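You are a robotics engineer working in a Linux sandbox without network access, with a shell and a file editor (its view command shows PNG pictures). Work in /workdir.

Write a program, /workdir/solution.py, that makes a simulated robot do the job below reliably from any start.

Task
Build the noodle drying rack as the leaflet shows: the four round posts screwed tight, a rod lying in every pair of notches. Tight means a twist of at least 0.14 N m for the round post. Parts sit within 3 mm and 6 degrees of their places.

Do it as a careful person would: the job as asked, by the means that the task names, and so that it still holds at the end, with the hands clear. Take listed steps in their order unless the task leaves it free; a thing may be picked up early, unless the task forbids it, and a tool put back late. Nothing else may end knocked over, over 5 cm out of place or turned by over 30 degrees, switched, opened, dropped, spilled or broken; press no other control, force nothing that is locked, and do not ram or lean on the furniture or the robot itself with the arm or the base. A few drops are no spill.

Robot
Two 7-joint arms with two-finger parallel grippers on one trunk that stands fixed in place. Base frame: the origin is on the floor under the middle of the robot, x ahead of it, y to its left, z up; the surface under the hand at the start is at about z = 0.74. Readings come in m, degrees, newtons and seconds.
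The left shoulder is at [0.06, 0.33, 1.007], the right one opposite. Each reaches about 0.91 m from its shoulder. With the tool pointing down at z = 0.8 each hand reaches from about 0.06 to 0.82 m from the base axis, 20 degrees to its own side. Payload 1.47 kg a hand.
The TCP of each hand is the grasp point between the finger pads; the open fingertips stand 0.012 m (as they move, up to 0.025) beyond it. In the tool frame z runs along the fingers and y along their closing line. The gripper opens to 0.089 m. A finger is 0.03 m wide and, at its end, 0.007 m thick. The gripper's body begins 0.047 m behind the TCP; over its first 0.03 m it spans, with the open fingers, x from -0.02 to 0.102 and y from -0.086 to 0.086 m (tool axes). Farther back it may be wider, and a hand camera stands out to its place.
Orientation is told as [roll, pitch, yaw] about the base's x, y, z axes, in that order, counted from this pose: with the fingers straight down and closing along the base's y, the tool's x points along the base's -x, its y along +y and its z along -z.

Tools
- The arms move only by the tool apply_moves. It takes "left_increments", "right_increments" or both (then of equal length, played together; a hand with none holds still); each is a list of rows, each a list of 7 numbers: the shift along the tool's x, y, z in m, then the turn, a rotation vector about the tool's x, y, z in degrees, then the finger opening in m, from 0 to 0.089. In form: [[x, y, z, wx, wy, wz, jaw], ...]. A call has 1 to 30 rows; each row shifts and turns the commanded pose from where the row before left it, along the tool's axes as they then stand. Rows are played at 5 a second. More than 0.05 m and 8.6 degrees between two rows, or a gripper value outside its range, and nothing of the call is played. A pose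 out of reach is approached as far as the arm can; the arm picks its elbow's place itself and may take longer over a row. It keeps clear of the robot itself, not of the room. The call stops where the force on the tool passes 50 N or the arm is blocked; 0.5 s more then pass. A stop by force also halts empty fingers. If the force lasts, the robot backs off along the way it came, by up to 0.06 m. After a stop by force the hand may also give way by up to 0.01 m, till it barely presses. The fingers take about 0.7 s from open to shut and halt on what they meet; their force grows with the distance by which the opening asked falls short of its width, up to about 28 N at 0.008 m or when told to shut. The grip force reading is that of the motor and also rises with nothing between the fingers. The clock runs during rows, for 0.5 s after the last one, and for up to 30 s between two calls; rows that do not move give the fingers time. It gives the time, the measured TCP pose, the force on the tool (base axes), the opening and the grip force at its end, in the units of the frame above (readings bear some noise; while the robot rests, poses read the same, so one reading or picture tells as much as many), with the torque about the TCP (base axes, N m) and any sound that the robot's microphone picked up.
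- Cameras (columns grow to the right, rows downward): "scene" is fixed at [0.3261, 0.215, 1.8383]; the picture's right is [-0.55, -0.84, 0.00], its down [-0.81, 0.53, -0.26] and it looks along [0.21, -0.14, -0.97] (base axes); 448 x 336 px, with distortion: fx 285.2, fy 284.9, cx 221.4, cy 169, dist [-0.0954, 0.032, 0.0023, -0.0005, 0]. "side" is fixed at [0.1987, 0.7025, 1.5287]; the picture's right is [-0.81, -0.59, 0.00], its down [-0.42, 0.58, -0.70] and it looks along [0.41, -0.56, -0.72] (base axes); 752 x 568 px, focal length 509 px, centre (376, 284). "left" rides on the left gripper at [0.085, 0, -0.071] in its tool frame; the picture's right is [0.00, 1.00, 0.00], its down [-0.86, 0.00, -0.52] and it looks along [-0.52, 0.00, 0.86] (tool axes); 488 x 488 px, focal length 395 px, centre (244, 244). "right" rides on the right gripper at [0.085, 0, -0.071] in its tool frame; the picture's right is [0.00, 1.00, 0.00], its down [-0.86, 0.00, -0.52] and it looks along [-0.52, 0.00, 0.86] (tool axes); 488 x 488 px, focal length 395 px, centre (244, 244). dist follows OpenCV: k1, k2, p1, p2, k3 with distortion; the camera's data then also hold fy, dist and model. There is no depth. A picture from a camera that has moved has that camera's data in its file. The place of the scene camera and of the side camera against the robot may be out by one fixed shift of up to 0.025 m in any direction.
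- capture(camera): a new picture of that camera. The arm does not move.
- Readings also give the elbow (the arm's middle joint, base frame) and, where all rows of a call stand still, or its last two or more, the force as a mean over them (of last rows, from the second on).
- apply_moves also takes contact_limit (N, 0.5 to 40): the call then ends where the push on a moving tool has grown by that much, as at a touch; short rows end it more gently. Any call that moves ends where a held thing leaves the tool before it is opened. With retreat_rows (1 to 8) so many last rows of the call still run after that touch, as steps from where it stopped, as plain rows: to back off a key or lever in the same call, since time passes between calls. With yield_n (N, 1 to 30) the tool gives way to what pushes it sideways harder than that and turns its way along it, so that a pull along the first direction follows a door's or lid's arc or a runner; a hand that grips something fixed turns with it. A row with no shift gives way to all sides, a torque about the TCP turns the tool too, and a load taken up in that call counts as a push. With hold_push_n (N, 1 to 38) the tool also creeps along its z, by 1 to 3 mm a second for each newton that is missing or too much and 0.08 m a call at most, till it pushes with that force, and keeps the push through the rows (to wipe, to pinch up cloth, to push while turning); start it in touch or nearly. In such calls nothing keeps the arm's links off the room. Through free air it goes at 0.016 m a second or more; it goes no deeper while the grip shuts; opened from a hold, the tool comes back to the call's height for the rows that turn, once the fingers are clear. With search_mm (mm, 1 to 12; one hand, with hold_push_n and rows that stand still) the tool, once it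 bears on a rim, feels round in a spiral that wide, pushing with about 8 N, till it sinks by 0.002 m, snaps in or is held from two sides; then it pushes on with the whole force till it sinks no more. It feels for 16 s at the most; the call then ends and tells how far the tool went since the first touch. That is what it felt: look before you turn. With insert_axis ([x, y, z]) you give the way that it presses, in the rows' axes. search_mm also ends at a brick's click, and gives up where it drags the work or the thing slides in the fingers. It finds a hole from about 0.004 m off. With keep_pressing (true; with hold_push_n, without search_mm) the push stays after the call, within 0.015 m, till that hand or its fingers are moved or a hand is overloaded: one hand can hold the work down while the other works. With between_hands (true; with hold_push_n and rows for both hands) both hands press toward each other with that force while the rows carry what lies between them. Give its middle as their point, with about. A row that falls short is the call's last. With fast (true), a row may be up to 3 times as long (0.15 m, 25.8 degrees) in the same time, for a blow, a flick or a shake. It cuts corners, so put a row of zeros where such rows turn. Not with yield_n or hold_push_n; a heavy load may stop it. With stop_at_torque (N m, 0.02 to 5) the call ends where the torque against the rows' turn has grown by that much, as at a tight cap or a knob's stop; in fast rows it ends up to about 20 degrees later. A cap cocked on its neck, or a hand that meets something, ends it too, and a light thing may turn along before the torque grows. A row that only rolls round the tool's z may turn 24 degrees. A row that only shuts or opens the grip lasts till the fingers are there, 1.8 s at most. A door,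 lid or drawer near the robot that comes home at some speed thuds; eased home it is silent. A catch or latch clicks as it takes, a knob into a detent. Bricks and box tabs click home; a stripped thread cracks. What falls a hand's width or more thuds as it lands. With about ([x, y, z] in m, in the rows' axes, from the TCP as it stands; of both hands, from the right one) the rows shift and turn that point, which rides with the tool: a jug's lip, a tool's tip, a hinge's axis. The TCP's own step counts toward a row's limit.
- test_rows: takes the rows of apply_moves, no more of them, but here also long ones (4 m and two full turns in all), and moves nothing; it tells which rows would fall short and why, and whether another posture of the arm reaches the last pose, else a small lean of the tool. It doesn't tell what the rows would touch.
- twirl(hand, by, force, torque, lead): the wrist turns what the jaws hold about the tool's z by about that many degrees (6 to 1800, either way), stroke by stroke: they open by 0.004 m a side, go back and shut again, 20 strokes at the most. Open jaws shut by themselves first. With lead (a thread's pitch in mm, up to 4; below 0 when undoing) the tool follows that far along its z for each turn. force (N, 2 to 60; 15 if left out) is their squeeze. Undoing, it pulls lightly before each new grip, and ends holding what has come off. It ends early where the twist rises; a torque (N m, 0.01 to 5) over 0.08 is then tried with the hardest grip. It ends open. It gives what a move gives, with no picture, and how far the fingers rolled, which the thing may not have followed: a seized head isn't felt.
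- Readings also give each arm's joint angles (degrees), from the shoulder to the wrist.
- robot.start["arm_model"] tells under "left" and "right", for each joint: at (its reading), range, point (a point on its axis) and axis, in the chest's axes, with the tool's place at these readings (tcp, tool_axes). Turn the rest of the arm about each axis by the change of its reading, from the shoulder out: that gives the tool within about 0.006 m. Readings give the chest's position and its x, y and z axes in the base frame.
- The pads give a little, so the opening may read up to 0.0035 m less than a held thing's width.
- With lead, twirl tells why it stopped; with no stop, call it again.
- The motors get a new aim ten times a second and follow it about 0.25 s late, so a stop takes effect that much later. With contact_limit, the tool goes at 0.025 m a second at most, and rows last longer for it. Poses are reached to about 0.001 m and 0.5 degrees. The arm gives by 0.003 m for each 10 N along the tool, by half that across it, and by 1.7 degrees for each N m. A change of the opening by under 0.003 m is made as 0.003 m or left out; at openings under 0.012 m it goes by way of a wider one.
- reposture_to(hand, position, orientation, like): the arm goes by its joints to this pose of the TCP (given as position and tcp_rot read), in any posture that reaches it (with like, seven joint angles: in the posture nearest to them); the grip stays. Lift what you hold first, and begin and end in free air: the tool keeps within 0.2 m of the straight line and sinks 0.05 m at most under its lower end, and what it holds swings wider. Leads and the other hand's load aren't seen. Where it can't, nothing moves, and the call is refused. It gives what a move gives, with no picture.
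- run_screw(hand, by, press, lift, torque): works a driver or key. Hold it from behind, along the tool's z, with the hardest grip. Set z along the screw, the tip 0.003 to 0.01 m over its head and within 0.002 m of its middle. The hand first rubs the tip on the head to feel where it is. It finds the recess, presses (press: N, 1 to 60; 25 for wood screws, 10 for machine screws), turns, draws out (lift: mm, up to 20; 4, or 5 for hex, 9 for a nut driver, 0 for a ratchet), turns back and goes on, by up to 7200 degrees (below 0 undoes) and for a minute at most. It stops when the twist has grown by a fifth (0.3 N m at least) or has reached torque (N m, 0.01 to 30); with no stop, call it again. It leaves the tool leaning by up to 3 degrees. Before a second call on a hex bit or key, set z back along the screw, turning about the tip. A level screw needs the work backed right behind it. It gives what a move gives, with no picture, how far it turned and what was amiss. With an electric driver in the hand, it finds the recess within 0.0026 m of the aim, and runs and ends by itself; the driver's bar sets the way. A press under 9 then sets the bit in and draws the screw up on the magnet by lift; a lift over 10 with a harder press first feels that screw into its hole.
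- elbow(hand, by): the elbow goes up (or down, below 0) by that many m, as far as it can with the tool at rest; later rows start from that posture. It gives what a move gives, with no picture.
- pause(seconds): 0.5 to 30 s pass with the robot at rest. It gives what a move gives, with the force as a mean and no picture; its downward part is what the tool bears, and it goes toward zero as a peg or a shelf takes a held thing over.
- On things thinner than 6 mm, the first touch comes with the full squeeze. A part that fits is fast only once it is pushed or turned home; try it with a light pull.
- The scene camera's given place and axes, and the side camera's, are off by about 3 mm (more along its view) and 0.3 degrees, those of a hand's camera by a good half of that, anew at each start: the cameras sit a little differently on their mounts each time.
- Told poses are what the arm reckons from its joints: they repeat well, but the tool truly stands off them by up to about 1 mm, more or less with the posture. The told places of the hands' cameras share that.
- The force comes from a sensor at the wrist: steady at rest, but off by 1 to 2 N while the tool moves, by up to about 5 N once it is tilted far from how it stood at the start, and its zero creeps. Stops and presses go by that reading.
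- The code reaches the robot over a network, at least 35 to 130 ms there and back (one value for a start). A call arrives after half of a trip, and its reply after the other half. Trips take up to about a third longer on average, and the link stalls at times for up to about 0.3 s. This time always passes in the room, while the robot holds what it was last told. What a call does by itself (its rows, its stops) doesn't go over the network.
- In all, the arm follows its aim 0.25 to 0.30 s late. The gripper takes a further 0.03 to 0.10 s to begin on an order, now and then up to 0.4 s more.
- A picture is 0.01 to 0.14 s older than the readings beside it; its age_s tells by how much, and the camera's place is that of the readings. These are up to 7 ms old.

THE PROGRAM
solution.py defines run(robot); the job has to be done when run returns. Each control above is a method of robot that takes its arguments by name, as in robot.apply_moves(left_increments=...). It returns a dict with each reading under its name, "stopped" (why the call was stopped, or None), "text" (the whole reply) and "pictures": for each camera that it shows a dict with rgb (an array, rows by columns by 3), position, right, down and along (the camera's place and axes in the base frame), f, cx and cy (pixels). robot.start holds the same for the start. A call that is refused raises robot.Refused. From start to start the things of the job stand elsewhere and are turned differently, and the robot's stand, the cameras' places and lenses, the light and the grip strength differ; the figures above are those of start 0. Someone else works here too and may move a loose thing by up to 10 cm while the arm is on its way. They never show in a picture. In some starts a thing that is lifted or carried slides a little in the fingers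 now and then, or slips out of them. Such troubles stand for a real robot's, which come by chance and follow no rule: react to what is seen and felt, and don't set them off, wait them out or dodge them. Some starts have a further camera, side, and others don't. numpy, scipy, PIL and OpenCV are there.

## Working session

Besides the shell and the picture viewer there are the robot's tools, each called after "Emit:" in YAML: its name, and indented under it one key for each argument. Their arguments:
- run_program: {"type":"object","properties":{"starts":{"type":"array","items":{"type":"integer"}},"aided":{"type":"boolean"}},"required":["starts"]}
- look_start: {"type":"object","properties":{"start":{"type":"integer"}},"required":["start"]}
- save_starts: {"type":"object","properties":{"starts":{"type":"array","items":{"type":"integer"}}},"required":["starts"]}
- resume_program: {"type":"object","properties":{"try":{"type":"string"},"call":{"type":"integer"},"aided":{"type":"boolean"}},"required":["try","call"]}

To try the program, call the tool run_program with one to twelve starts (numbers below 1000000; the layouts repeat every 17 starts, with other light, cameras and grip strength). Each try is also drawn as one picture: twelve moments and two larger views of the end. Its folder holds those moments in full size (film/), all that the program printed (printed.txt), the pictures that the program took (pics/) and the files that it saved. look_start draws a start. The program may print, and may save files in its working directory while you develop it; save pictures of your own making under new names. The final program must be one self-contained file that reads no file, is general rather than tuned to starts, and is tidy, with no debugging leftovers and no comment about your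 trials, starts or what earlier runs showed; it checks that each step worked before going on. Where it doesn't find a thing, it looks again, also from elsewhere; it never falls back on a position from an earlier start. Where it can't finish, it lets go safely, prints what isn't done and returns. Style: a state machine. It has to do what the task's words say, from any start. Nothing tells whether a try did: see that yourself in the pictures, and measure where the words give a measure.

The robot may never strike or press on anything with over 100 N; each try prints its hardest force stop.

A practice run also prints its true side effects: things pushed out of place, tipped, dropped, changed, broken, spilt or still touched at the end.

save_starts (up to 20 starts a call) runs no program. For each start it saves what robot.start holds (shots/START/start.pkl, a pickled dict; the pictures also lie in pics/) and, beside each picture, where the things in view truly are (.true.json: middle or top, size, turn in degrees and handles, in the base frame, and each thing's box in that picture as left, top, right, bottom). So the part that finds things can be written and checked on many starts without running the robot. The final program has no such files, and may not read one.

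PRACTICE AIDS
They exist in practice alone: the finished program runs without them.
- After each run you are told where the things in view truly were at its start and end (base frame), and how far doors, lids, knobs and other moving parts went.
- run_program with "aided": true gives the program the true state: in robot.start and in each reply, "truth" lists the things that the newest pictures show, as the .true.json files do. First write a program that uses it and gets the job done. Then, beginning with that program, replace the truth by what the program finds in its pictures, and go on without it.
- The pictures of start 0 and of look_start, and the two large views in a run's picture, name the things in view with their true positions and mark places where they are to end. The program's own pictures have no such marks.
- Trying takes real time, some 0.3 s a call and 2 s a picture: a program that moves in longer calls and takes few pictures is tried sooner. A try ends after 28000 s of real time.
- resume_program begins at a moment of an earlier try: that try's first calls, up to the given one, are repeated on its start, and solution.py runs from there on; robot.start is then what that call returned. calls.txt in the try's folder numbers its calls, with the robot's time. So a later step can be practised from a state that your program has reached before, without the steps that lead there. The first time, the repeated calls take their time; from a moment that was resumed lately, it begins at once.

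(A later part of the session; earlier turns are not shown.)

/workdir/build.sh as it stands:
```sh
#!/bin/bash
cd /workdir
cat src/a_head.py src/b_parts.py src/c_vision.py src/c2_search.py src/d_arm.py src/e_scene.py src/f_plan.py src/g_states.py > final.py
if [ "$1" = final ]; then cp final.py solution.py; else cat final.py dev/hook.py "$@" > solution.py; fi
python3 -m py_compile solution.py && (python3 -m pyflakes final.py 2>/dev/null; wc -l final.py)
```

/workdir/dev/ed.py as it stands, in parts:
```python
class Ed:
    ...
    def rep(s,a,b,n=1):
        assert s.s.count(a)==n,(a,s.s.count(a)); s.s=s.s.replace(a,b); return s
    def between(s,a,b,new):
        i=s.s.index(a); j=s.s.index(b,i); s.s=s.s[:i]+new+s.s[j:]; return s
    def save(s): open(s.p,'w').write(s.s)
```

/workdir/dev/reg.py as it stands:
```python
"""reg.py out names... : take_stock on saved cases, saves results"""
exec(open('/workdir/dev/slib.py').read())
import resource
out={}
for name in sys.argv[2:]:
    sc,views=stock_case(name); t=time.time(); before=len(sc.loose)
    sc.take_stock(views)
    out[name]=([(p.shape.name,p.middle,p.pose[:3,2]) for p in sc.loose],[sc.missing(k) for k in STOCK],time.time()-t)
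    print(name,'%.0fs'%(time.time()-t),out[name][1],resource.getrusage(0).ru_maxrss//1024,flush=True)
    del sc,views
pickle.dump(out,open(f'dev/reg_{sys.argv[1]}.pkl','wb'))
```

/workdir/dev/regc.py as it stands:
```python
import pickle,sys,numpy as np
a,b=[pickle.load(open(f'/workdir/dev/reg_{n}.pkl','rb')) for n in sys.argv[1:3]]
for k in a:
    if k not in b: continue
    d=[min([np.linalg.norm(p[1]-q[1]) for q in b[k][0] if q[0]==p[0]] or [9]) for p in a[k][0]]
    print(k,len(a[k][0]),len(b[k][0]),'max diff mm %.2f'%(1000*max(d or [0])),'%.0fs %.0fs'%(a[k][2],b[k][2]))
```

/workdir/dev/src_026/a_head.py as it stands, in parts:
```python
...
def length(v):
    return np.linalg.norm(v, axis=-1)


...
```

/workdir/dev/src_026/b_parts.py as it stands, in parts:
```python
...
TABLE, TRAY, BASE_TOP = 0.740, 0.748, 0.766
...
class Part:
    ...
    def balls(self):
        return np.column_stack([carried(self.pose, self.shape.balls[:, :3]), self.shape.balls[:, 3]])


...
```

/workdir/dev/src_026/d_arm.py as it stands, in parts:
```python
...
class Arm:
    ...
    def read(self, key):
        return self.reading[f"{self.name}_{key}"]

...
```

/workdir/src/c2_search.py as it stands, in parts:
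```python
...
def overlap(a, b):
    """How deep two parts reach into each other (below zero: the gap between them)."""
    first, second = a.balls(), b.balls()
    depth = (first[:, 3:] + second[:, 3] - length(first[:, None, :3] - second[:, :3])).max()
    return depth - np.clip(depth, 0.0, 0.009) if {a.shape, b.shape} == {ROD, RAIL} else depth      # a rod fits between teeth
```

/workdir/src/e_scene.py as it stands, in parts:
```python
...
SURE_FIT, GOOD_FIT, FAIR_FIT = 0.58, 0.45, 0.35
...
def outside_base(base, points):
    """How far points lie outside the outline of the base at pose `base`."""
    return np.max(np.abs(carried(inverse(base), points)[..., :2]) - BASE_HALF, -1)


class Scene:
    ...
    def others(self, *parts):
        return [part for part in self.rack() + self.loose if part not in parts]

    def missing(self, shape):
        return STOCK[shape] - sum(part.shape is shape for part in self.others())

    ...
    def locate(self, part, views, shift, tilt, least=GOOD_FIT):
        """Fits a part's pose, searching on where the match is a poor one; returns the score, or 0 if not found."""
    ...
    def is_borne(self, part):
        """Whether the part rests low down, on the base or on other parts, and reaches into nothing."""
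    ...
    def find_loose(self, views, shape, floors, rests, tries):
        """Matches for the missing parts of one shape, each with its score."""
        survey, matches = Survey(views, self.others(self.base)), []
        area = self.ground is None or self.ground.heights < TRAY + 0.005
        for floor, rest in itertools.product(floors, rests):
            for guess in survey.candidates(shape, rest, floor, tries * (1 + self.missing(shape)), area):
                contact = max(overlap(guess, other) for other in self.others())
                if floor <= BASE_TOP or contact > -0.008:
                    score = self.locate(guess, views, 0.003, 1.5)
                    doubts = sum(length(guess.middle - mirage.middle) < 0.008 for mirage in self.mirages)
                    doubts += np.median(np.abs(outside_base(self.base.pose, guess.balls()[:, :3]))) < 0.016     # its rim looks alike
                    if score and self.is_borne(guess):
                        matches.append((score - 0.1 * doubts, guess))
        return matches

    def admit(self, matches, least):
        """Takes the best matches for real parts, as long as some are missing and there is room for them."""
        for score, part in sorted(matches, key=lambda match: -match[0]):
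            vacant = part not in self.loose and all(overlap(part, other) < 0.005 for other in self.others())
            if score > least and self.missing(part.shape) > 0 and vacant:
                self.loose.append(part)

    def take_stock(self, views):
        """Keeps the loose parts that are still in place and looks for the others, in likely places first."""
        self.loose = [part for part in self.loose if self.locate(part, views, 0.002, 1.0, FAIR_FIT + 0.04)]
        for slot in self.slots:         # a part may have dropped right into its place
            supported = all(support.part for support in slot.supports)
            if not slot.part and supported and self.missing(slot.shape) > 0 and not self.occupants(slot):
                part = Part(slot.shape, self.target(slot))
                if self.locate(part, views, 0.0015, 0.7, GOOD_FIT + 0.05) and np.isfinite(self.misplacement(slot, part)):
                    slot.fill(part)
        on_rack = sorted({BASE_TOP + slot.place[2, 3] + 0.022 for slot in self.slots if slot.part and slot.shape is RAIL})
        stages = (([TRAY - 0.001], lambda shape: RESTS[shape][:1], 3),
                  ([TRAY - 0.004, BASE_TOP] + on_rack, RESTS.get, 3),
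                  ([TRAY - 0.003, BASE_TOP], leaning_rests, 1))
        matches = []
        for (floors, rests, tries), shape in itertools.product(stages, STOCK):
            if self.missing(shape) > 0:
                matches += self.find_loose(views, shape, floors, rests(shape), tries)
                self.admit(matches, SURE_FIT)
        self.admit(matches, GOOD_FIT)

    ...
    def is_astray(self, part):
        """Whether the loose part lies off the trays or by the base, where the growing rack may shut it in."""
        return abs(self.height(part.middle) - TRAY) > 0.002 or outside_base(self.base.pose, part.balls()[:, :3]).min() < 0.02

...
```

```bash
cd /workdir; cat > /tmp/e.py <<'EOF'
exec(open('/workdir/dev/ed.py').read())
e=Ed('e_scene')
e.between("                    doubts = sum(length(guess.middle - mirage","        return matches\n",'''                    if score and self.is_borne(guess):
                        matches.append((score, guess))
''')
e.between("    def admit(self, matches, least):","        for slot in self.slots:         # a part may",'''    def doubt(self, part):
        """How much less a match counts where there was a false one before, or along the base's rim, which looks alike."""
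        along_rim = np.median(np.abs(outside_base(self.base.pose, part.balls()[:, :3]))) < 0.016
        return 0.1 * (along_rim + sum(length(part.middle - mirage.middle) < 0.008 for mirage in self.mirages))

    def admit(self, matches, least):
        """Takes the best matches for real parts, as long as some are missing and there is room for them."""
        for score, part in sorted(((score - self.doubt(part), part) for score, part in matches), key=lambda match: -match[0]):
            vacant = part not in self.loose and all(overlap(part, other) < 0.005 for other in self.others())
            if score > least and self.missing(part.shape) > 0 and vacant:
                self.loose.append(part)

    def take_stock(self, views):
        """Keeps the loose parts that are still in place and looks for the others, in likely places first."""
        matches = [(self.locate(part, views, 0.002, 1.0, FAIR_FIT + 0.04), part) for part in self.loose]
        self.loose = [part for score, part in matches if score and not self.is_astray(part)]
        self.admit(matches, SURE_FIT)
''')
e.rep('''                  ([TRAY - 0.003, BASE_TOP], leaning_rests, 1))
        matches = []
''','''                  ([TRAY - 0.003, BASE_TOP], leaning_rests, 1))
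''')
e.save()
EOF
python3 /tmp/e.py; grep -n "is_astray" -A3 src/e_scene.py | tail -8; grep -n "first" src/g_states.py | head
```

```text
300-        self.admit(matches, SURE_FIT)
301-        for slot in self.slots:         # a part may have dropped right into its place
302-            supported = all(support.part for support in slot.supports)
--
362:    def is_astray(self, part):
363-        """Whether the loose part lies off the trays or by the base, where the growing rack may shut it in."""
364-        return abs(self.height(part.middle) - TRAY) > 0.002 or outside_base(self.base.pose, part.balls()[:, :3]).min() < 0.02
365-
40:        self.arms = [Arm(robot, "right"), Arm(robot, "left")]       # the one at work comes first
151:        scene, first = self.scene, self.scene.ground is None
164:        if first:
247:        """Groups of plans, each with its purpose; what lies in the slot or astray is moved first."""
511:        first = max(min(reached, len(stroke) - 7), 0)
514:            tool = turned(stroke[first], axis, Z, -angle)
518:        arm.follow(stroke[first:reached + 1][::-1])
521:        for angle in range(3, min(48, STROKE_STEP * (len(stroke) - first - 1)) + 1, 3):
```

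```bash
cd /workdir; C=$(cat dev/cases.txt); (python3 dev/reg.py new2 $(echo $C | cut -d' ' -f1-12) > /tmp/o1.txt 2>&1 &); python3 dev/reg.py new3 $(echo $C | cut -d' ' -f13-) | tail -3; sleep 5; python3 dev/regc.py old new2; python3 dev/regc.py old new3; ./build.sh dev/drop.py
```

```text
026_start5_116 22s [0, 0, 0, 0] 378
026_start5_498 6s [0, 0, 0, 0] 378
026_start5_665 6s [0, 0, 0, 0] 378
022_start114_52 20 20 max diff mm 0.02 33s 33s
022_start116_51 20 20 max diff mm 0.03 32s 28s
022_start125_52 20 20 max diff mm 0.05 34s 31s
022_start129_51 20 20 max diff mm 0.07 29s 31s
024_start12_134 19 19 max diff mm 0.11 11s 29s
024_start12_217 17 17 max diff mm 0.00 27s 30s
024_start12_348 16 16 max diff mm 0.01 10s 11s
024_start12_446 14 14 max diff mm 0.02 11s 11s
024_start12_590 10 10 max diff mm 0.08 22s 26s
024_start12_855 7 7 max diff mm 0.01 29s 28s
024_start3_174 16 16 max diff mm 0.01 11s 11s
024_start3_241 15 15 max diff mm 0.00 9s 10s
024_start3_367 12 12 max diff mm 0.00 24s 26s
024_start3_473 10 10 max diff mm 0.03 26s 30s
024_start3_611 9 9 max diff mm 0.00 8s 11s
024_start3_848 7 7 max diff mm 0.00 22s 25s
026_start0_219 15 15 max diff mm 0.01 9s 11s
026_start0_323 13 13 max diff mm 163.39 9s 102s
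026_start0_433 11 12 max diff mm 160.04 119s 96s
026_start5_116 19 19 max diff mm 0.02 20s 22s
026_start5_498 9 9 max diff mm 0.01 6s 6s
026_start5_665 7 7 max diff mm 0.01 6s 6s
2185 final.py
```

Emit:
run_program:
  starts: [2,3,6,7,8,9,10,13,14,15]
  aided: true

```text
start 2: the program ran to its end; ended at 2269 s after 1162 calls; force stops 0; side effects: none; picture: runs/027_start2/film.png
truly, at the start (base frame, m): noodle rack base middle [0.672, -0.064, 0.753], turned -165.0 degrees; square post middle [0.793, -0.29, 0.817], turned -90.0 degrees; square post middle [0.793, -0.35, 0.817], turned -90.0 degrees; square post middle [0.793, -0.41, 0.817], turned -90.0 degrees; square post middle [0.793, -0.47, 0.817], turned -90.0 degrees; notched rail middle [0.601, -0.271, 0.76], turned 83.0 degrees; notched rail middle [0.598, -0.35, 0.76], turned -90.0 degrees; notched rail middle [0.598, -0.41, 0.76], turned -90.0 degrees; notched rail middle [0.583, -0.497, 0.76], turned 69.0 degrees; drying rod middle [0.672, 0.372, 0.762], turned 1.0 degrees; drying rod middle [0.672, 0.34, 0.762], turned 1.0 degrees; drying rod middle [0.673, 0.308, 0.762], turned 1.0 degrees; drying rod middle [0.673, 0.276, 0.762], turned 1.0 degrees; drying rod middle [0.674, 0.244, 0.762], turned 1.0 degrees; drying rod middle [0.674, 0.212, 0.762], turned 1.0 degrees; drying rod middle [0.674, 0.18, 0.762], turned 1.0 degrees
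truly, at the end (base frame, m): noodle rack base middle [0.596, -0.006, 0.753], turned 179.0 degrees; square post middle [0.722, 0.077, 0.82], turned -94.0 degrees; square post middle [0.72, -0.093, 0.82], turned -94.0 degrees; square post middle [0.472, 0.08, 0.82], turned -4.0 degrees; square post middle [0.47, -0.09, 0.82], turned -94.0 degrees; notched rail middle [0.471, -0.005, 0.873], turned 180.0 degrees; notched rail middle [0.721, -0.006, 0.984], turned -1.0 degrees; notched rail middle [0.472, -0.004, 0.984], turned -1.0 degrees; notched rail middle [0.721, -0.007, 0.873], turned 180.0 degrees; drying rod middle [0.596, 0.046, 0.994], turned 0.0 degrees; drying rod middle [0.595, 0.012, 0.994], turned 0.0 degrees; drying rod middle [0.596, -0.023, 0.994], turned -1.0 degrees; drying rod middle [0.595, -0.056, 0.994], turned -1.0 degrees; drying rod middle [0.597, 0.046, 0.883], turned 0.0 degrees; drying rod middle [0.596, 0.012, 0.883], turned 0.0 degrees; drying rod middle [0.595, -0.022, 0.883], turned 0.0 degrees
251 DROP square post at [ 0.6708 -0.2008  1.0081] edge 0.446
252 stopped while trying to bring it over its place and look at both: dropped on purpose
253 a square post slipped out of the fingers
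674 DROP rod at [0.6655 0.111  1.0008] edge 0.446
675 stopped while trying to bring it over its place and look at both: dropped on purpose
676 a rod slipped out of the fingers
1467 DROP round post at [ 0.515  -0.1115  1.0157] edge 0.446
1468 stopped while trying to bring it over its place and look at both: dropped on purpose
1469 a round post slipped out of the fingers
1941 DROP rod at [0.6332 0.1242 1.1253] edge 0.446
1942 stopped while trying to bring it over its place and look at both: dropped on purpose
1944 a rod slipped out of the fingers
2071 DROP rod at [0.6652 0.3104 1.1112] edge 0.446
2072 stopped while trying to bring it over its place and look at both: dropped on purpose
2073 a rod slipped out of the fingers
2269 the rack is built
sim 2269s real 1747s cpu 188s calls 1162 surveys 7 halts 5 shifts 2 twists [0.2, 0.22, 0.19, 0.2]

start 3: the program ran to its end; ended at 1995 s after 1059 calls; force stops 0; side effects: none; picture: runs/027_start3/film.png
truly, at the start (base frame, m): noodle rack base middle [0.578, -0.02, 0.753], turned -91.0 degrees; square post middle [0.693, -0.24, 0.817], turned -90.0 degrees; square post middle [0.693, -0.3, 0.817], turned -90.0 degrees; square post middle [0.693, -0.36, 0.817], turned -90.0 degrees; square post middle [0.693, -0.42, 0.817], turned -90.0 degrees; notched rail middle [0.514, -0.211, 0.76], turned -93.0 degrees; notched rail middle [0.479, -0.307, 0.76], turned 85.0 degrees; notched rail middle [0.498, -0.36, 0.76], turned -90.0 degrees; notched rail middle [0.498, -0.42, 0.76], turned -90.0 degrees; drying rod middle [0.558, 0.423, 0.762], turned -1.0 degrees; drying rod middle [0.557, 0.391, 0.762], turned -1.0 degrees; drying rod middle [0.557, 0.359, 0.762], turned -1.0 degrees; drying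 rod middle [0.556, 0.327, 0.762], turned -1.0 degrees; drying rod middle [0.556, 0.295, 0.762], turned -1.0 degrees; drying rod middle [0.555, 0.263, 0.762], turned -1.0 degrees; drying rod middle [0.555, 0.231, 0.762], turned -1.0 degrees
truly, at the end (base frame, m): noodle rack base middle [0.578, -0.02, 0.753], turned -91.0 degrees; square post middle [0.665, 0.103, 0.82], turned -94.0 degrees; square post middle [0.661, -0.147, 0.82], turned -94.0 degrees; square post middle [0.495, 0.106, 0.82], turned -4.0 degrees; square post middle [0.492, -0.144, 0.821], turned -93.0 degrees; notched rail middle [0.577, -0.146, 0.984], turned -91.0 degrees; notched rail middle [0.58, 0.105, 0.873], turned 89.0 degrees; notched rail middle [0.577, -0.146, 0.873], turned -91.0 degrees; notched rail middle [0.581, 0.104, 0.984], turned -91.0 degrees; drying rod middle [0.529, -0.02, 0.994], turned -91.0 degrees; drying rod middle [0.562, -0.02, 0.994], turned -91.0 degrees; drying rod middle [0.595, -0.021, 0.994], turned -91.0 degrees; drying rod middle [0.631, -0.021, 0.994], turned -91.0 degrees; drying rod middle [0.528, -0.02, 0.883], turned -91.0 degrees; drying rod middle [0.561, -0.021, 0.883], turned -91.0 degrees; drying rod middle [0.596, -0.021, 0.883], turned -91.0 degrees
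300 DROP rail at [ 0.6071 -0.187   0.9799] edge 0.348
301 stopped while trying to bring it over its place and look at both: dropped on purpose
302 a rail slipped out of the fingers
599 DROP round post at [ 0.6357 -0.2439  1.0152] edge 0.348
600 stopped while trying to bring it over its place and look at both: dropped on purpose
602 a round post slipped out of the fingers
888 DROP round post at [ 0.6402 -0.3008  1.0162] edge 0.348
889 stopped while trying to bring it over its place and look at both: dropped on purpose
890 a round post slipped out of the fingers
1298 DROP round post at [ 0.6402 -0.4205  0.9979] edge 0.348
1299 stopped while trying to bring it over its place and look at both: dropped on purpose
1300 a round post slipped out of the fingers
1684 DROP rail at [ 0.4691 -0.2085  1.0917] edge 0.348
1686 stopped while trying to bring it over its place and look at both: dropped on purpose
1686 a rail slipped out of the fingers
1995 the rack is built
sim 1995s real 1551s cpu 127s calls 1059 surveys 6 halts 5 shifts 0 twists [0.04, 0.23, 0.24, 0.21, 0.19]

start 6: the program ran to its end; ended at 2652 s after 1312 calls; force stops 0; side effects: none; picture: runs/027_start6/film.png
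truly, at the start (base frame, m): noodle rack base middle [0.594, 0.092, 0.753], turned -85.0 degrees; square post middle [0.693, -0.14, 0.817], turned -90.0 degrees; square post middle [0.693, -0.2, 0.817], turned -90.0 degrees; square post middle [0.693, -0.26, 0.817], turned -90.0 degrees; square post middle [0.693, -0.32, 0.817], turned -90.0 degrees; notched rail middle [0.49, -0.116, 0.76], turned -78.0 degrees; notched rail middle [0.498, -0.2, 0.76], turned -90.0 degrees; notched rail middle [0.486, -0.242, 0.76], turned 91.0 degrees; notched rail middle [0.498, -0.32, 0.76], turned -90.0 degrees; drying rod middle [0.576, 0.523, 0.762], turned 1.0 degrees; drying rod middle [0.576, 0.491, 0.762], turned 1.0 degrees; drying rod middle [0.577, 0.459, 0.762], turned 1.0 degrees; drying rod middle [0.577, 0.427, 0.762], turned 1.0 degrees; drying rod middle [0.578, 0.395, 0.762], turned 1.0 degrees; drying rod middle [0.578, 0.363, 0.762], turned 1.0 degrees; drying rod middle [0.579, 0.331, 0.762], turned 1.0 degrees
truly, at the end (base frame, m): noodle rack base middle [0.481, 0.086, 0.753], turned -78.0 degrees; square post middle [0.538, 0.226, 0.82], turned 99.0 degrees; square post middle [0.59, -0.019, 0.82], turned -81.0 degrees; square post middle [0.371, 0.19, 0.82], turned 9.0 degrees; square post middle [0.424, -0.054, 0.82], turned 9.0 degrees; notched rail middle [0.456, 0.208, 0.873], turned -78.0 degrees; notched rail middle [0.454, 0.207, 0.984], turned -78.0 degrees; notched rail middle [0.508, -0.036, 0.873], turned 102.0 degrees; notched rail middle [0.506, -0.036, 0.984], turned -78.0 degrees; drying rod middle [0.43, 0.074, 0.994], turned -78.0 degrees; drying rod middle [0.463, 0.082, 0.994], turned -78.0 degrees; drying rod middle [0.496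, 0.089, 0.994], turned -78.0 degrees; drying rod middle [0.53, 0.095, 0.994], turned -78.0 degrees; drying rod middle [0.432, 0.076, 0.883], turned -78.0 degrees; drying rod middle [0.466, 0.082, 0.883], turned -78.0 degrees; drying rod middle [0.499, 0.09, 0.883], turned -78.0 degrees
183 DROP square post at [0.558  0.1487 0.9084] edge 0.346
184 stopped while trying to bring it over its place and look at both: dropped on purpose
185 a square post slipped out of the fingers
393 DROP square post at [ 0.5564 -0.0374  1.0078] edge 0.346
394 stopped while trying to bring it over its place and look at both: dropped on purpose
395 a square post slipped out of the fingers
567 DROP square post at [ 0.4755 -0.1005  1.0089] edge 0.346
568 stopped while trying to bring it over its place and look at both: dropped on purpose
570 a square post slipped out of the fingers
644 stopped while trying to take the part: the fingers met something on the way down
847 DROP rail at [ 0.5406 -0.088   0.9812] edge 0.346
848 stopped while trying to bring it over its place and look at both: dropped on purpose
849 a rail slipped out of the fingers
1101 DROP rod at [0.4818 0.0246 1.0107] edge 0.346
1102 stopped while trying to bring it over its place and look at both: dropped on purpose
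1103 a rod slipped out of the fingers
1255 DROP round post at [0.5699 0.0453 1.0159] edge 0.346
1256 stopped while trying to bring it over its place and look at both: dropped on purpose
1257 a round post slipped out of the fingers
1714 DROP round post at [0.512  0.0047 1.0165] edge 0.346
1715 stopped while trying to bring it over its place and look at both: dropped on purpose
1716 a round post slipped out of the fingers
2002 DROP round post at [ 0.5559 -0.1939  1.0174] edge 0.346
2003 stopped while trying to bring it over its place and look at both: dropped on purpose
2004 a round post slipped out of the fingers
2652 the rack is built
sim 2652s real 1967s cpu 305s calls 1312 surveys 10 halts 9 shifts 1 twists [0.21, 0.21, 0.23, 0.2]

start 7: the program ran to its end; ended at 2466 s after 1167 calls; force stops 0; side effects: none; picture: runs/027_start7/film.png
truly, at the start (base frame, m): noodle rack base middle [0.659, 0.108, 0.753], turned -91.0 degrees; square post middle [0.743, -0.14, 0.817], turned -90.0 degrees; square post middle [0.743, -0.2, 0.817], turned -90.0 degrees; square post middle [0.743, -0.26, 0.817], turned -90.0 degrees; square post middle [0.743, -0.32, 0.817], turned -90.0 degrees; notched rail middle [0.548, -0.14, 0.76], turned -90.0 degrees; notched rail middle [0.548, -0.2, 0.76], turned -90.0 degrees; notched rail middle [0.505, -0.26, 0.76], turned -91.0 degrees; notched rail middle [0.525, -0.345, 0.76], turned -89.0 degrees; drying rod middle [0.605, 0.522, 0.762], turned 0.0 degrees; drying rod middle [0.605, 0.49, 0.762], turned 0.0 degrees; drying rod middle [0.605, 0.458, 0.762], turned 0.0 degrees; drying rod middle [0.605, 0.426, 0.762], turned 0.0 degrees; drying rod middle [0.605, 0.394, 0.762], turned 0.0 degrees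; drying rod middle [0.605, 0.362, 0.762], turned 0.0 degrees; drying rod middle [0.605, 0.33, 0.762], turned 0.0 degrees
truly, at the end (base frame, m): noodle rack base middle [0.548, 0.111, 0.753], turned -85.0 degrees; square post middle [0.622, 0.243, 0.82], turned -178.0 degrees; square post middle [0.453, 0.229, 0.82], turned 2.0 degrees; square post middle [0.642, -0.006, 0.82], turned -89.0 degrees; square post middle [0.473, -0.02, 0.82], turned -89.0 degrees; notched rail middle [0.539, 0.235, 0.873], turned -85.0 degrees; notched rail middle [0.688, -0.064, 0.752], turned 89.0 degrees; notched rail middle [0.559, -0.013, 0.873], turned -85.0 degrees; notched rail middle [0.538, 0.235, 0.984], turned -85.0 degrees; drying rod middle [0.605, 0.522, 0.762], turned 0.0 degrees; drying rod middle [0.605, 0.49, 0.762], turned 0.0 degrees; drying rod middle [0.605, 0.458, 0.762], turned 0.0 degrees; drying rod middle [0.605, 0.426, 0.762], turned 0.0 degrees; drying rod middle [0.498, 0.107, 0.883], turned -86.0 degrees; drying rod middle [0.566, 0.113, 0.883], turned -86.0 degrees; drying rod middle [0.599, 0.115, 0.883], turned -85.0 degrees
190 DROP square post at [0.6166 0.2032 0.9066] edge 0.396
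191 stopped while trying to bring it over its place and look at both: dropped on purpose
192 a square post slipped out of the fingers
284 the rack is not where it was
534 DROP rail at [ 0.5903 -0.0511  0.9803] edge 0.396
535 stopped while trying to bring it over its place and look at both: dropped on purpose
536 a rail slipped out of the fingers
1057 DROP round post at [0.6392 0.1687 1.016 ] edge 0.396
1058 stopped while trying to bring it over its place and look at both: dropped on purpose
1059 a round post slipped out of the fingers
1315 DROP round post at [ 0.6882 -0.2008  1.0172] edge 0.396
1316 stopped while trying to bring it over its place and look at both: dropped on purpose
1318 a round post slipped out of the fingers
1747 DROP round post at [ 0.5524 -0.083   1.0167] edge 0.396
1748 stopped while trying to bring it over its place and look at both: dropped on purpose
1749 a round post slipped out of the fingers
2123 step 6, rail at [-0.125, 0.0, 0.206] on the base: no way to get a part there
2177 step 6, rail at [-0.125, 0.0, 0.206] on the base: no way to get a part there
2349 step 6, rail at [-0.125, 0.0, 0.206] on the base: no way to get a part there
2466 not done: step 6, rail at [-0.125, 0.0, 0.206] on the base is missing
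not done: step 7, rod at [0.0, -0.051, 0.228] on the base is missing
not done: step 7, rod at [0.0, -0.017, 0.228] on the base is missing
not done: step 7, rod at [0.0, 0.017, 0.228] on the base is missing
not done: step 7, rod at [0.0, 0.051, 0.228] on the base is missing
sim 2466s real 2049s cpu 441s calls 1167 surveys 12 halts 5 shifts 1 twists [0.2, 0.22, 0.21, 0.22]

start 8: the program ran to its end; ended at 2604 s after 1401 calls; force stops 2, the hardest at 55 N; side effects: none; picture: runs/027_start8/film.png
truly, at the start (base frame, m): noodle rack base middle [0.66, 0.092, 0.753], turned -80.0 degrees; square post middle [0.743, -0.14, 0.817], turned -90.0 degrees; square post middle [0.743, -0.2, 0.817], turned -90.0 degrees; square post middle [0.743, -0.26, 0.817], turned -90.0 degrees; square post middle [0.743, -0.32, 0.817], turned -90.0 degrees; notched rail middle [0.548, -0.14, 0.76], turned -90.0 degrees; notched rail middle [0.548, -0.2, 0.76], turned -90.0 degrees; notched rail middle [0.548, -0.26, 0.76], turned -90.0 degrees; notched rail middle [0.548, -0.32, 0.76], turned -90.0 degrees; drying rod middle [0.592, 0.525, 0.762], turned 1.0 degrees; drying rod middle [0.592, 0.493, 0.762], turned 1.0 degrees; drying rod middle [0.593, 0.461, 0.762], turned 1.0 degrees; drying rod middle [0.593, 0.429, 0.762], turned 1.0 degrees; drying rod middle [0.593, 0.397, 0.762], turned 1.0 degrees; drying rod middle [0.594, 0.365, 0.762], turned 1.0 degrees; drying rod middle [0.594, 0.333, 0.762], turned 1.0 degrees
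truly, at the end (base frame, m): noodle rack base middle [0.557, 0.082, 0.753], turned -80.0 degrees; square post middle [0.618, 0.22, 0.82], turned -83.0 degrees; square post middle [0.663, -0.026, 0.821], turned -82.0 degrees; square post middle [0.451, 0.19, 0.82], turned -83.0 degrees; square post middle [0.497, -0.056, 0.821], turned -80.0 degrees; notched rail middle [0.536, 0.204, 0.873], turned -79.0 degrees; notched rail middle [0.581, -0.041, 0.874], turned -79.0 degrees; notched rail middle [0.548, -0.26, 0.76], turned -90.0 degrees; notched rail middle [0.548, -0.32, 0.76], turned -90.0 degrees; drying rod middle [0.592, 0.525, 0.762], turned 1.0 degrees; drying rod middle [0.592, 0.493, 0.762], turned 1.0 degrees; drying rod middle [0.593, 0.461, 0.762], turned 1.0 degrees; drying rod middle [0.593, 0.429, 0.762], turned 1.0 degrees; drying rod middle [0.508, 0.074, 0.883], turned -80.0 degrees; drying rod middle [0.542, 0.08, 0.883], turned -79.0 degrees; drying rod middle [0.576, 0.082, 0.883], turned -80.0 degrees
dropped on purpose
520 a rail slipped out of the fingers
816 DROP round post at [ 0.6628 -0.0038  1.0155] edge 0.396
817 stopped while trying to bring it over its place and look at both: dropped on purpose
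818 a round post slipped out of the fingers
1111 DROP round post at [ 0.6866 -0.1805  1.0156] edge 0.396
1112 stopped while trying to bring it over its place and look at both: dropped on purpose
1113 a round post slipped out of the fingers
1369 DROP round post at [0.4981 0.1923 1.0173] edge 0.396
1370 stopped while trying to bring it over its place and look at both: dropped on purpose
1371 a round post slipped out of the fingers
1479 stopped while trying to lay it on a bare spot instead: stopped in row 2 (right hand): the force on the tool passed its limit at 55 N (the readings are from after the stop); the commanded pose is now the measured one
1496 a round post is not where it was seen
1547 step 4, rod at [0.0, 0.051, 0.117] on the base: not seen there
1547 step 4, rod at [0.0, 0.017, 0.117] on the base: not seen there
1853 a round post is not where it was seen
2038 stopped while trying to take the part: the fingers met something on the way down
2106 stopped while trying to take the part: the fingers met something on the way down
2183 stopped while trying to take the part: the fingers met something on the way down
2266 stopped while trying to go over the part and look at it: stopped in row 12 (right hand): the force on the tool passed its limit at 52 N (the readings are from after the stop); the commanded pose is now the measured one
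2329 stopped while trying to take the part: the fingers met something on the way down
2398 stopped while trying to take the part: the fingers met something on the way down
2467 stopped while trying to take the part: the fingers met something on the way down
2540 stopped while trying to take the part: the fingers met something on the way down
2604 not done: step 5, round post at [-0.125, 0.085, 0.111] on the base is missing
not done: step 6, rail at [-0.125, 0.0, 0.206] on the base is missing
not done: step 6, rail at [0.125, 0.0, 0.206] on the base is missing
not done: step 7, rod at [0.0, -0.051, 0.228] on the base is missing
not done: step 7, rod at [0.0, -0.017, 0.228] on the base is missing
not done: step 7, rod at [0.0, 0.017, 0.228] on the base is missing
not done: step 7, rod at [0.0, 0.051, 0.228] on the base is missing
sim 2604s real 2063s cpu 387s calls 1401 surveys 18 halts 15 shifts 1 twists [0.21, 0.21, 0.23]

start 9: the program ran to its end; ended at 2334 s after 1233 calls; force stops 0; side effects: none; picture: runs/027_start9/film.png
truly, at the start (base frame, m): noodle rack base middle [0.658, -0.021, 0.753], turned -1.0 degrees; square post middle [0.793, -0.24, 0.817], turned -90.0 degrees; square post middle [0.793, -0.3, 0.817], turned -90.0 degrees; square post middle [0.793, -0.36, 0.817], turned -90.0 degrees; square post middle [0.793, -0.42, 0.817], turned -90.0 degrees; notched rail middle [0.598, -0.24, 0.76], turned -90.0 degrees; notched rail middle [0.598, -0.3, 0.76], turned -90.0 degrees; notched rail middle [0.575, -0.346, 0.76], turned -88.0 degrees; notched rail middle [0.565, -0.466, 0.76], turned -71.0 degrees; drying rod middle [0.655, 0.422, 0.762], turned 0.0 degrees; drying rod middle [0.655, 0.39, 0.762], turned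 0.0 degrees; drying rod middle [0.655, 0.358, 0.762], turned 0.0 degrees; drying rod middle [0.655, 0.326, 0.762], turned 0.0 degrees; drying rod middle [0.655, 0.294, 0.762], turned 0.0 degrees; drying rod middle [0.655, 0.262, 0.762], turned 0.0 degrees; drying rod middle [0.655, 0.23, 0.762], turned 0.0 degrees
truly, at the end (base frame, m): noodle rack base middle [0.622, -0.019, 0.753], turned -10.0 degrees; square post middle [0.76, 0.043, 0.82], turned -103.0 degrees; square post middle [0.73, -0.124, 0.82], turned -103.0 degrees; square post middle [0.514, 0.087, 0.82], turned -13.0 degrees; square post middle [0.484, -0.08, 0.82], turned -103.0 degrees; notched rail middle [0.499, 0.005, 0.873], turned -9.0 degrees; notched rail middle [0.745, -0.04, 0.984], turned -11.0 degrees; notched rail middle [0.498, 0.005, 0.984], turned -10.0 degrees; notched rail middle [0.745, -0.039, 0.873], turned 170.0 degrees; drying rod middle [0.631, 0.032, 0.994], turned -11.0 degrees; drying rod middle [0.613, -0.069, 0.994], turned -10.0 degrees; drying rod middle [0.631, 0.033, 0.883], turned -10.0 degrees; drying rod middle [0.626, -0.001, 0.994], turned -10.0 degrees; drying rod middle [0.619, -0.034, 0.994], turned -11.0 degrees; drying rod middle [0.625, -0.001, 0.883], turned -10.0 degrees; drying rod middle [0.618, -0.034, 0.883], turned -10.0 degrees
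197 DROP square post at [ 0.7355 -0.1959  0.9828] edge 0.446
199 stopped while trying to bring it over its place and look at both: dropped on purpose
200 a square post slipped out of the fingers
275 stopped while trying to take the part: stopped in row 3 (right hand): the held thing left the tool; the commanded pose is now the measured one
276 a square post slipped out of the fingers
440 DROP square post at [ 0.7192 -0.3246  1.0079] edge 0.446
441 stopped while trying to bring it over its place and look at both: dropped on purpose
442 a square post slipped out of the fingers
530 step 2, square post at [-0.125, -0.085, 0.0] on the base: it does not go in
777 DROP rod at [0.6609 0.2205 0.9898] edge 0.446
778 stopped while trying to bring it over its place and look at both: dropped on purpose
779 a rod slipped out of the fingers
1156 DROP round post at [ 0.7188 -0.1452  1.0173] edge 0.446
1157 stopped while trying to bring it over its place and look at both: dropped on purpose
1158 a round post slipped out of the fingers
1769 DROP rail at [ 0.5628 -0.2829  1.1074] edge 0.446
1770 stopped while trying to bring it over its place and look at both: dropped on purpose
1771 a rail slipped out of the fingers
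1895 DROP rail at [ 0.5552 -0.1293  1.0889] edge 0.446
1896 stopped while trying to bring it over its place and look at both: dropped on purpose
1897 a rail slipped out of the fingers
2334 the rack is built
sim 2334s real 1763s cpu 155s calls 1233 surveys 8 halts 7 shifts 1 twists [0.27, 0.21, 0.24, 0.2]

start 10: the program ran to its end; ended at 2031 s after 1100 calls; force stops 0; side effects: none; picture: runs/027_start10/film.png
truly, at the start (base frame, m): noodle rack base middle [0.693, 0.041, 0.753], turned -92.0 degrees; square post middle [0.793, -0.19, 0.817], turned -90.0 degrees; square post middle [0.793, -0.25, 0.817], turned -90.0 degrees; square post middle [0.793, -0.31, 0.817], turned -90.0 degrees; square post middle [0.793, -0.37, 0.817], turned -90.0 degrees; notched rail middle [0.598, -0.19, 0.76], turned -90.0 degrees; notched rail middle [0.598, -0.25, 0.76], turned -90.0 degrees; notched rail middle [0.598, -0.31, 0.76], turned -90.0 degrees; notched rail middle [0.584, -0.373, 0.76], turned 95.0 degrees; drying rod middle [0.655, 0.472, 0.762], turned 0.0 degrees; drying rod middle [0.655, 0.44, 0.762], turned 0.0 degrees; drying rod middle [0.655, 0.408, 0.762], turned 0.0 degrees; drying rod middle [0.655, 0.376, 0.762], turned 0.0 degrees; drying rod middle [0.655, 0.344, 0.762], turned 0.0 degrees; drying rod middle [0.655, 0.312, 0.762], turned 0.0 degrees; drying rod middle [0.655, 0.28, 0.762], turned 0.0 degrees
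truly, at the end (base frame, m): noodle rack base middle [0.596, 0.035, 0.753], turned -84.0 degrees; square post middle [0.668, 0.168, 0.82], turned -87.0 degrees; square post middle [0.498, 0.151, 0.82], turned -85.0 degrees; square post middle [0.693, -0.081, 0.82], turned -177.0 degrees; square post middle [0.523, -0.098, 0.821], turned -87.0 degrees; notched rail middle [0.584, 0.159, 0.873], turned -84.0 degrees; notched rail middle [0.607, -0.09, 0.873], turned -85.0 degrees; notched rail middle [0.607, -0.089, 0.984], turned -85.0 degrees; notched rail middle [0.584, -0.373, 0.76], turned 95.0 degrees; drying rod middle [0.655, 0.472, 0.762], turned 0.0 degrees; drying rod middle [0.655, 0.44, 0.762], turned 0.0 degrees; drying rod middle [0.545, 0.03, 0.883], turned -85.0 degrees; drying rod middle [0.579, 0.033, 0.883], turned -85.0 degrees; drying rod middle [0.613, 0.037, 0.883], turned -85.0 degrees; drying rod middle [0.655, 0.312, 0.762], turned 0.0 degrees; drying rod middle [0.655, 0.288, 0.765], turned -3.0 degrees
210 DROP square post at [ 0.693  -0.121   1.0089] edge 0.446
211 stopped while trying to bring it over its place and look at both: dropped on purpose
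212 a square post slipped out of the fingers
424 DROP rail at [ 0.5679 -0.0934  0.9809] edge 0.446
425 stopped while trying to bring it over its place and look at both: dropped on purpose
426 a rail slipped out of the fingers
534 DROP rail at [ 0.5975 -0.2506  0.9232] edge 0.446
535 stopped while trying to bring it over its place and look at both: dropped on purpose
536 a rail slipped out of the fingers
698 DROP rod at [0.6558 0.2798 1.0152] edge 0.446
699 stopped while trying to bring it over its place and look at both: dropped on purpose
700 a rod slipped out of the fingers
918 DROP round post at [ 0.7239 -0.1341  1.0153] edge 0.446
919 stopped while trying to bring it over its place and look at both: dropped on purpose
920 a round post slipped out of the fingers
1317 DROP round post at [ 0.6779 -0.046   1.0165] edge 0.446
1318 stopped while trying to bring it over its place and look at both: dropped on purpose
1319 a round post slipped out of the fingers
1367 not found: {'round post': 1}
1442 not found: {'round post': 1}
1519 not found: {'round post': 1}
1519 LOST round post
1924 DROP rail at [ 0.597  -0.3091  1.0278] edge 0.446
1925 stopped while trying to bring it over its place and look at both: dropped on purpose
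1926 a rail slipped out of the fingers
2031 the rack is built
sim 2031s real 1699s cpu 256s calls 1100 surveys 10 halts 7 shifts 1 twists [-0.0, 0.09, 0.26, 0.23, 0.17]

start 13: the program ran to its end; ended at 2546 s after 1327 calls; force stops 0; side effects: none; picture: runs/027_start13/film.png
truly, at the start (base frame, m): noodle rack base middle [0.519, 0.071, 0.753], turned -91.0 degrees; square post middle [0.643, -0.14, 0.817], turned -90.0 degrees; square post middle [0.643, -0.2, 0.817], turned -90.0 degrees; square post middle [0.643, -0.26, 0.817], turned -90.0 degrees; square post middle [0.643, -0.32, 0.817], turned -90.0 degrees; notched rail middle [0.448, -0.14, 0.76], turned -90.0 degrees; notched rail middle [0.448, -0.2, 0.76], turned -90.0 degrees; notched rail middle [0.448, -0.26, 0.76], turned -90.0 degrees; notched rail middle [0.448, -0.32, 0.76], turned -90.0 degrees; drying rod middle [0.497, 0.527, 0.762], turned -1.0 degrees; drying rod middle [0.497, 0.495, 0.762], turned -1.0 degrees; drying rod middle [0.497, 0.463, 0.762], turned -1.0 degrees; drying rod middle [0.497, 0.431, 0.762], turned -1.0 degrees; drying rod middle [0.496, 0.399, 0.762], turned -1.0 degrees; drying rod middle [0.496, 0.367, 0.762], turned -1.0 degrees; drying rod middle [0.496, 0.335, 0.762], turned -1.0 degrees
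truly, at the end (base frame, m): noodle rack base middle [0.519, 0.071, 0.753], turned -91.0 degrees; square post middle [0.605, 0.195, 0.82], turned -94.0 degrees; square post middle [0.436, 0.197, 0.82], turned -4.0 degrees; square post middle [0.602, -0.055, 0.82], turned -93.0 degrees; square post middle [0.433, -0.053, 0.821], turned -93.0 degrees; notched rail middle [0.522, 0.195, 0.873], turned -90.0 degrees; notched rail middle [0.518, -0.054, 0.873], turned -90.0 degrees; notched rail middle [0.522, 0.195, 0.984], turned -91.0 degrees; notched rail middle [0.518, -0.055, 0.984], turned -91.0 degrees; drying rod middle [0.538, 0.071, 0.994], turned -91.0 degrees; drying rod middle [0.571, 0.071, 0.994], turned -91.0 degrees; drying rod middle [0.469, 0.071, 0.883], turned -91.0 degrees; drying rod middle [0.503, 0.071, 0.883], turned -91.0 degrees; drying rod middle [0.503, 0.072, 0.994], turned -90.0 degrees; drying rod middle [0.494, 0.227, 0.889], turned -25.0 degrees; drying rod middle [0.537, 0.071, 0.883], turned -91.0 degrees
180 DROP square post at [0.5055 0.1247 0.9843] edge 0.298
181 stopped while trying to bring it over its place and look at both: dropped on purpose
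182 a square post slipped out of the fingers
237 not found: {'square post': 1}
440 DROP rail at [ 0.4684 -0.064   0.9814] edge 0.298
442 stopped while trying to bring it over its place and look at both: dropped on purpose
442 a rail slipped out of the fingers
646 stopped while trying to take the part: the fingers met something on the way down
940 DROP round post at [0.5931 0.1175 1.0172] edge 0.298
942 stopped while trying to bring it over its place and look at both: dropped on purpose
943 a round post slipped out of the fingers
1511 DROP round post at [ 0.5523 -0.2532  1.0159] edge 0.298
1512 stopped while trying to bring it over its place and look at both: dropped on purpose
1513 a round post slipped out of the fingers
1858 a rail is not where it was seen
2039 DROP rod at [0.5088 0.3223 1.1271] edge 0.298
2040 stopped while trying to bring it over its place and look at both: dropped on purpose
2041 a rod slipped out of the fingers
2219 DROP rod at [0.4745 0.1296 1.13  ] edge 0.298
2220 stopped while trying to bring it over its place and look at both: dropped on purpose
2221 a rod slipped out of the fingers
2269 not found: {'rod': 1}
2349 not found: {'rod': 1}
2428 not found: {'rod': 1}
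2428 LOST rod
2546 the rack is built
sim 2546s real 2145s cpu 459s calls 1327 surveys 12 halts 7 shifts 0 twists [0.21, 0.2, 0.21, 0.24]

start 14: the program ran to its end; ended at 2045 s after 1013 calls; force stops 0; side effects: none; picture: runs/027_start14/film.png
truly, at the start (base frame, m): noodle rack base middle [0.699, 0.039, 0.753], turned -81.0 degrees; square post middle [0.793, -0.19, 0.817], turned -90.0 degrees; square post middle [0.793, -0.25, 0.817], turned -90.0 degrees; square post middle [0.793, -0.31, 0.817], turned -90.0 degrees; square post middle [0.793, -0.37, 0.817], turned -90.0 degrees; notched rail middle [0.598, -0.19, 0.76], turned -90.0 degrees; notched rail middle [0.598, -0.25, 0.76], turned -90.0 degrees; notched rail middle [0.598, -0.31, 0.76], turned -90.0 degrees; notched rail middle [0.558, -0.365, 0.76], turned 90.0 degrees; drying rod middle [0.637, 0.476, 0.762], turned 3.0 degrees; drying rod middle [0.638, 0.444, 0.762], turned 3.0 degrees; drying rod middle [0.64, 0.412, 0.762], turned 3.0 degrees; drying rod middle [0.641, 0.381, 0.762], turned 3.0 degrees; drying rod middle [0.643, 0.349, 0.762], turned 3.0 degrees; drying rod middle [0.644, 0.317, 0.762], turned 3.0 degrees; drying rod middle [0.646, 0.285, 0.762], turned 3.0 degrees
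truly, at the end (base frame, m): noodle rack base middle [0.575, 0.025, 0.753], turned -84.0 degrees; square post middle [0.646, 0.158, 0.82], turned -87.0 degrees; square post middle [0.503, -0.108, 0.82], turned -85.0 degrees; square post middle [0.672, -0.09, 0.82], turned -87.0 degrees; square post middle [0.477, 0.141, 0.82], turned -87.0 degrees; notched rail middle [0.562, 0.149, 0.873], turned -84.0 degrees; notched rail middle [0.589, -0.1, 0.873], turned -84.0 degrees; notched rail middle [0.598, -0.31, 0.76], turned -90.0 degrees; notched rail middle [0.558, -0.365, 0.76], turned 90.0 degrees; drying rod middle [0.637, 0.476, 0.762], turned 3.0 degrees; drying rod middle [0.638, 0.444, 0.762], turned 3.0 degrees; drying rod middle [0.64, 0.412, 0.762], turned 3.0 degrees; drying rod middle [0.641, 0.381, 0.762], turned 3.0 degrees; drying rod middle [0.526, 0.018, 0.883], turned -84.0 degrees; drying rod middle [0.559, 0.023, 0.883], turned -84.0 degrees; drying rod middle [0.592, 0.029, 0.883], turned -84.0 degrees
240 DROP square post at [ 0.6715 -0.1311  0.9392] edge 0.446
242 stopped while trying to bring it over its place and look at both: dropped on purpose
243 a square post slipped out of the fingers
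507 DROP rod at [ 0.5915 -0.0339  0.9994] edge 0.446
508 stopped while trying to bring it over its place and look at both: dropped on purpose
510 a rod slipped out of the fingers
766 DROP round post at [0.6251 0.1441 1.0166] edge 0.446
767 stopped while trying to bring it over its place and look at both: dropped on purpose
768 a round post slipped out of the fingers
1012 DROP round post at [ 0.6814 -0.1302  1.0153] edge 0.446
1014 stopped while trying to bring it over its place and look at both: dropped on purpose
1015 a round post slipped out of the fingers
1254 DROP round post at [ 0.6103 -0.04    1.0668] edge 0.446
1255 stopped while trying to bring it over its place and look at both: dropped on purpose
1256 a round post slipped out of the fingers
1513 step 5, round post at [-0.125, 0.085, 0.111] on the base: no way to get a part there
1943 step 5, round post at [-0.125, 0.085, 0.111] on the base: no way to get a part there
2045 not done: step 4, rod at [0.0, -0.051, 0.117] on the base is out of its place
not done: step 5, round post at [-0.125, 0.085, 0.111] on the base is missing
not done: step 6, rail at [-0.125, 0.0, 0.206] on the base is missing
not done: step 6, rail at [0.125, 0.0, 0.206] on the base is missing
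not done: step 7, rod at [0.0, -0.051, 0.228] on the base is missing
not done: step 7, rod at [0.0, -0.017, 0.228] on the base is missing
not done: step 7, rod at [0.0, 0.017, 0.228] on the base is missing
not done: step 7, rod at [0.0, 0.051, 0.228] on the base is missing
sim 2045s real 1737s cpu 348s calls 1013 surveys 12 halts 5 shifts 2 twists [0.21, 0.23, 0.2]

start 15: the program ran to its end; ended at 2732 s after 1407 calls; force stops 0; side effects: none; picture: runs/027_start15/film.png
truly, at the start (base frame, m): noodle rack base middle [0.635, -0.01, 0.753], turned -90.0 degrees; square post middle [0.743, -0.24, 0.817], turned -90.0 degrees; square post middle [0.743, -0.3, 0.817], turned -90.0 degrees; square post middle [0.743, -0.36, 0.817], turned -90.0 degrees; square post middle [0.743, -0.42, 0.817], turned -90.0 degrees; notched rail middle [0.52, -0.242, 0.76], turned -78.0 degrees; notched rail middle [0.548, -0.3, 0.76], turned -90.0 degrees; notched rail middle [0.548, -0.36, 0.76], turned -90.0 degrees; notched rail middle [0.505, -0.405, 0.76], turned -95.0 degrees; drying rod middle [0.605, 0.422, 0.762], turned 0.0 degrees; drying rod middle [0.605, 0.39, 0.762], turned 0.0 degrees; drying rod middle [0.605, 0.358, 0.762], turned 0.0 degrees; drying rod middle [0.605, 0.326, 0.762], turned 0.0 degrees; drying rod middle [0.605, 0.294, 0.762], turned 0.0 degrees; drying rod middle [0.605, 0.262, 0.762], turned 0.0 degrees; drying rod middle [0.605, 0.23, 0.762], turned 0.0 degrees
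truly, at the end (base frame, m): noodle rack base middle [0.535, -0.017, 0.753], turned -90.0 degrees; square post middle [0.621, 0.108, 0.82], turned -3.0 degrees; square post middle [0.619, -0.142, 0.82], turned -93.0 degrees; square post middle [0.45, -0.141, 0.821], turned 178.0 degrees; square post middle [0.451, 0.109, 0.82], turned -3.0 degrees; notched rail middle [0.537, 0.108, 0.873], turned -91.0 degrees; notched rail middle [0.535, -0.143, 0.873], turned -90.0 degrees; notched rail middle [0.535, 0.108, 0.984], turned -90.0 degrees; notched rail middle [0.534, -0.142, 0.984], turned -91.0 degrees; drying rod middle [0.586, -0.018, 0.994], turned -91.0 degrees; drying rod middle [0.551, -0.018, 0.994], turned -90.0 degrees; drying rod middle [0.605, 0.359, 0.762], turned 0.0 degrees; drying rod middle [0.601, 0.342, 0.767], turned 0.0 degrees; drying rod middle [0.485, -0.017, 0.883], turned -90.0 degrees; drying rod middle [0.519, -0.016, 0.883], turned -91.0 degrees; drying rod middle [0.553, -0.018, 0.883], turned -90.0 degrees
174 DROP square post at [0.6235 0.0494 0.9086] edge 0.396
176 stopped while trying to bring it over its place and look at both: dropped on purpose
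177 a square post slipped out of the fingers
348 DROP square post at [ 0.6164 -0.1818  1.0071] edge 0.396
350 stopped while trying to bring it over its place and look at both: dropped on purpose
351 a square post slipped out of the fingers
455 DROP square post at [ 0.6947 -0.2731  1.0328] edge 0.396
456 stopped while trying to bring it over its place and look at both: dropped on purpose
457 a square post slipped out of the fingers
844 DROP rod at [ 0.5241 -0.0389  1.0152] edge 0.396
845 stopped while trying to bring it over its place and look at both: dropped on purpose
846 a rod slipped out of the fingers
1083 stopped while trying to bring it over its place and look at both: row 1 steps farther than a row can; nothing moved
1085 a round post slipped out of the fingers
1371 DROP round post at [ 0.6389 -0.4828  0.9969] edge 0.396
1372 stopped while trying to bring it over its place and look at both: dropped on purpose
1373 a round post slipped out of the fingers
1801 DROP round post at [ 0.5183 -0.1957  1.0178] edge 0.396
1802 stopped while trying to bring it over its place and look at both: dropped on purpose
1804 a round post slipped out of the fingers
2287 DROP rod at [0.6042 0.3245 1.0858] edge 0.396
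2288 stopped while trying to bring it over its place and look at both: dropped on purpose
2289 a rod slipped out of the fingers
2449 step 7, rod at [0.0, 0.017, 0.228] on the base: no way to get a part there
2536 step 7, rod at [0.0, 0.017, 0.228] on the base: no way to get a part there
2589 step 7, rod at [0.0, 0.017, 0.228] on the base: no way to get a part there
2655 step 7, rod at [0.0, 0.017, 0.228] on the base: no way to get a part there
2732 not done: step 7, rod at [0.0, 0.017, 0.228] on the base is missing
not done: step 7, rod at [0.0, 0.051, 0.228] on the base is missing
sim 2732s real 2141s cpu 371s calls 1407 surveys 13 halts 8 shifts 1 twists [0.21, 0.21, 0.23, 0.17]
```

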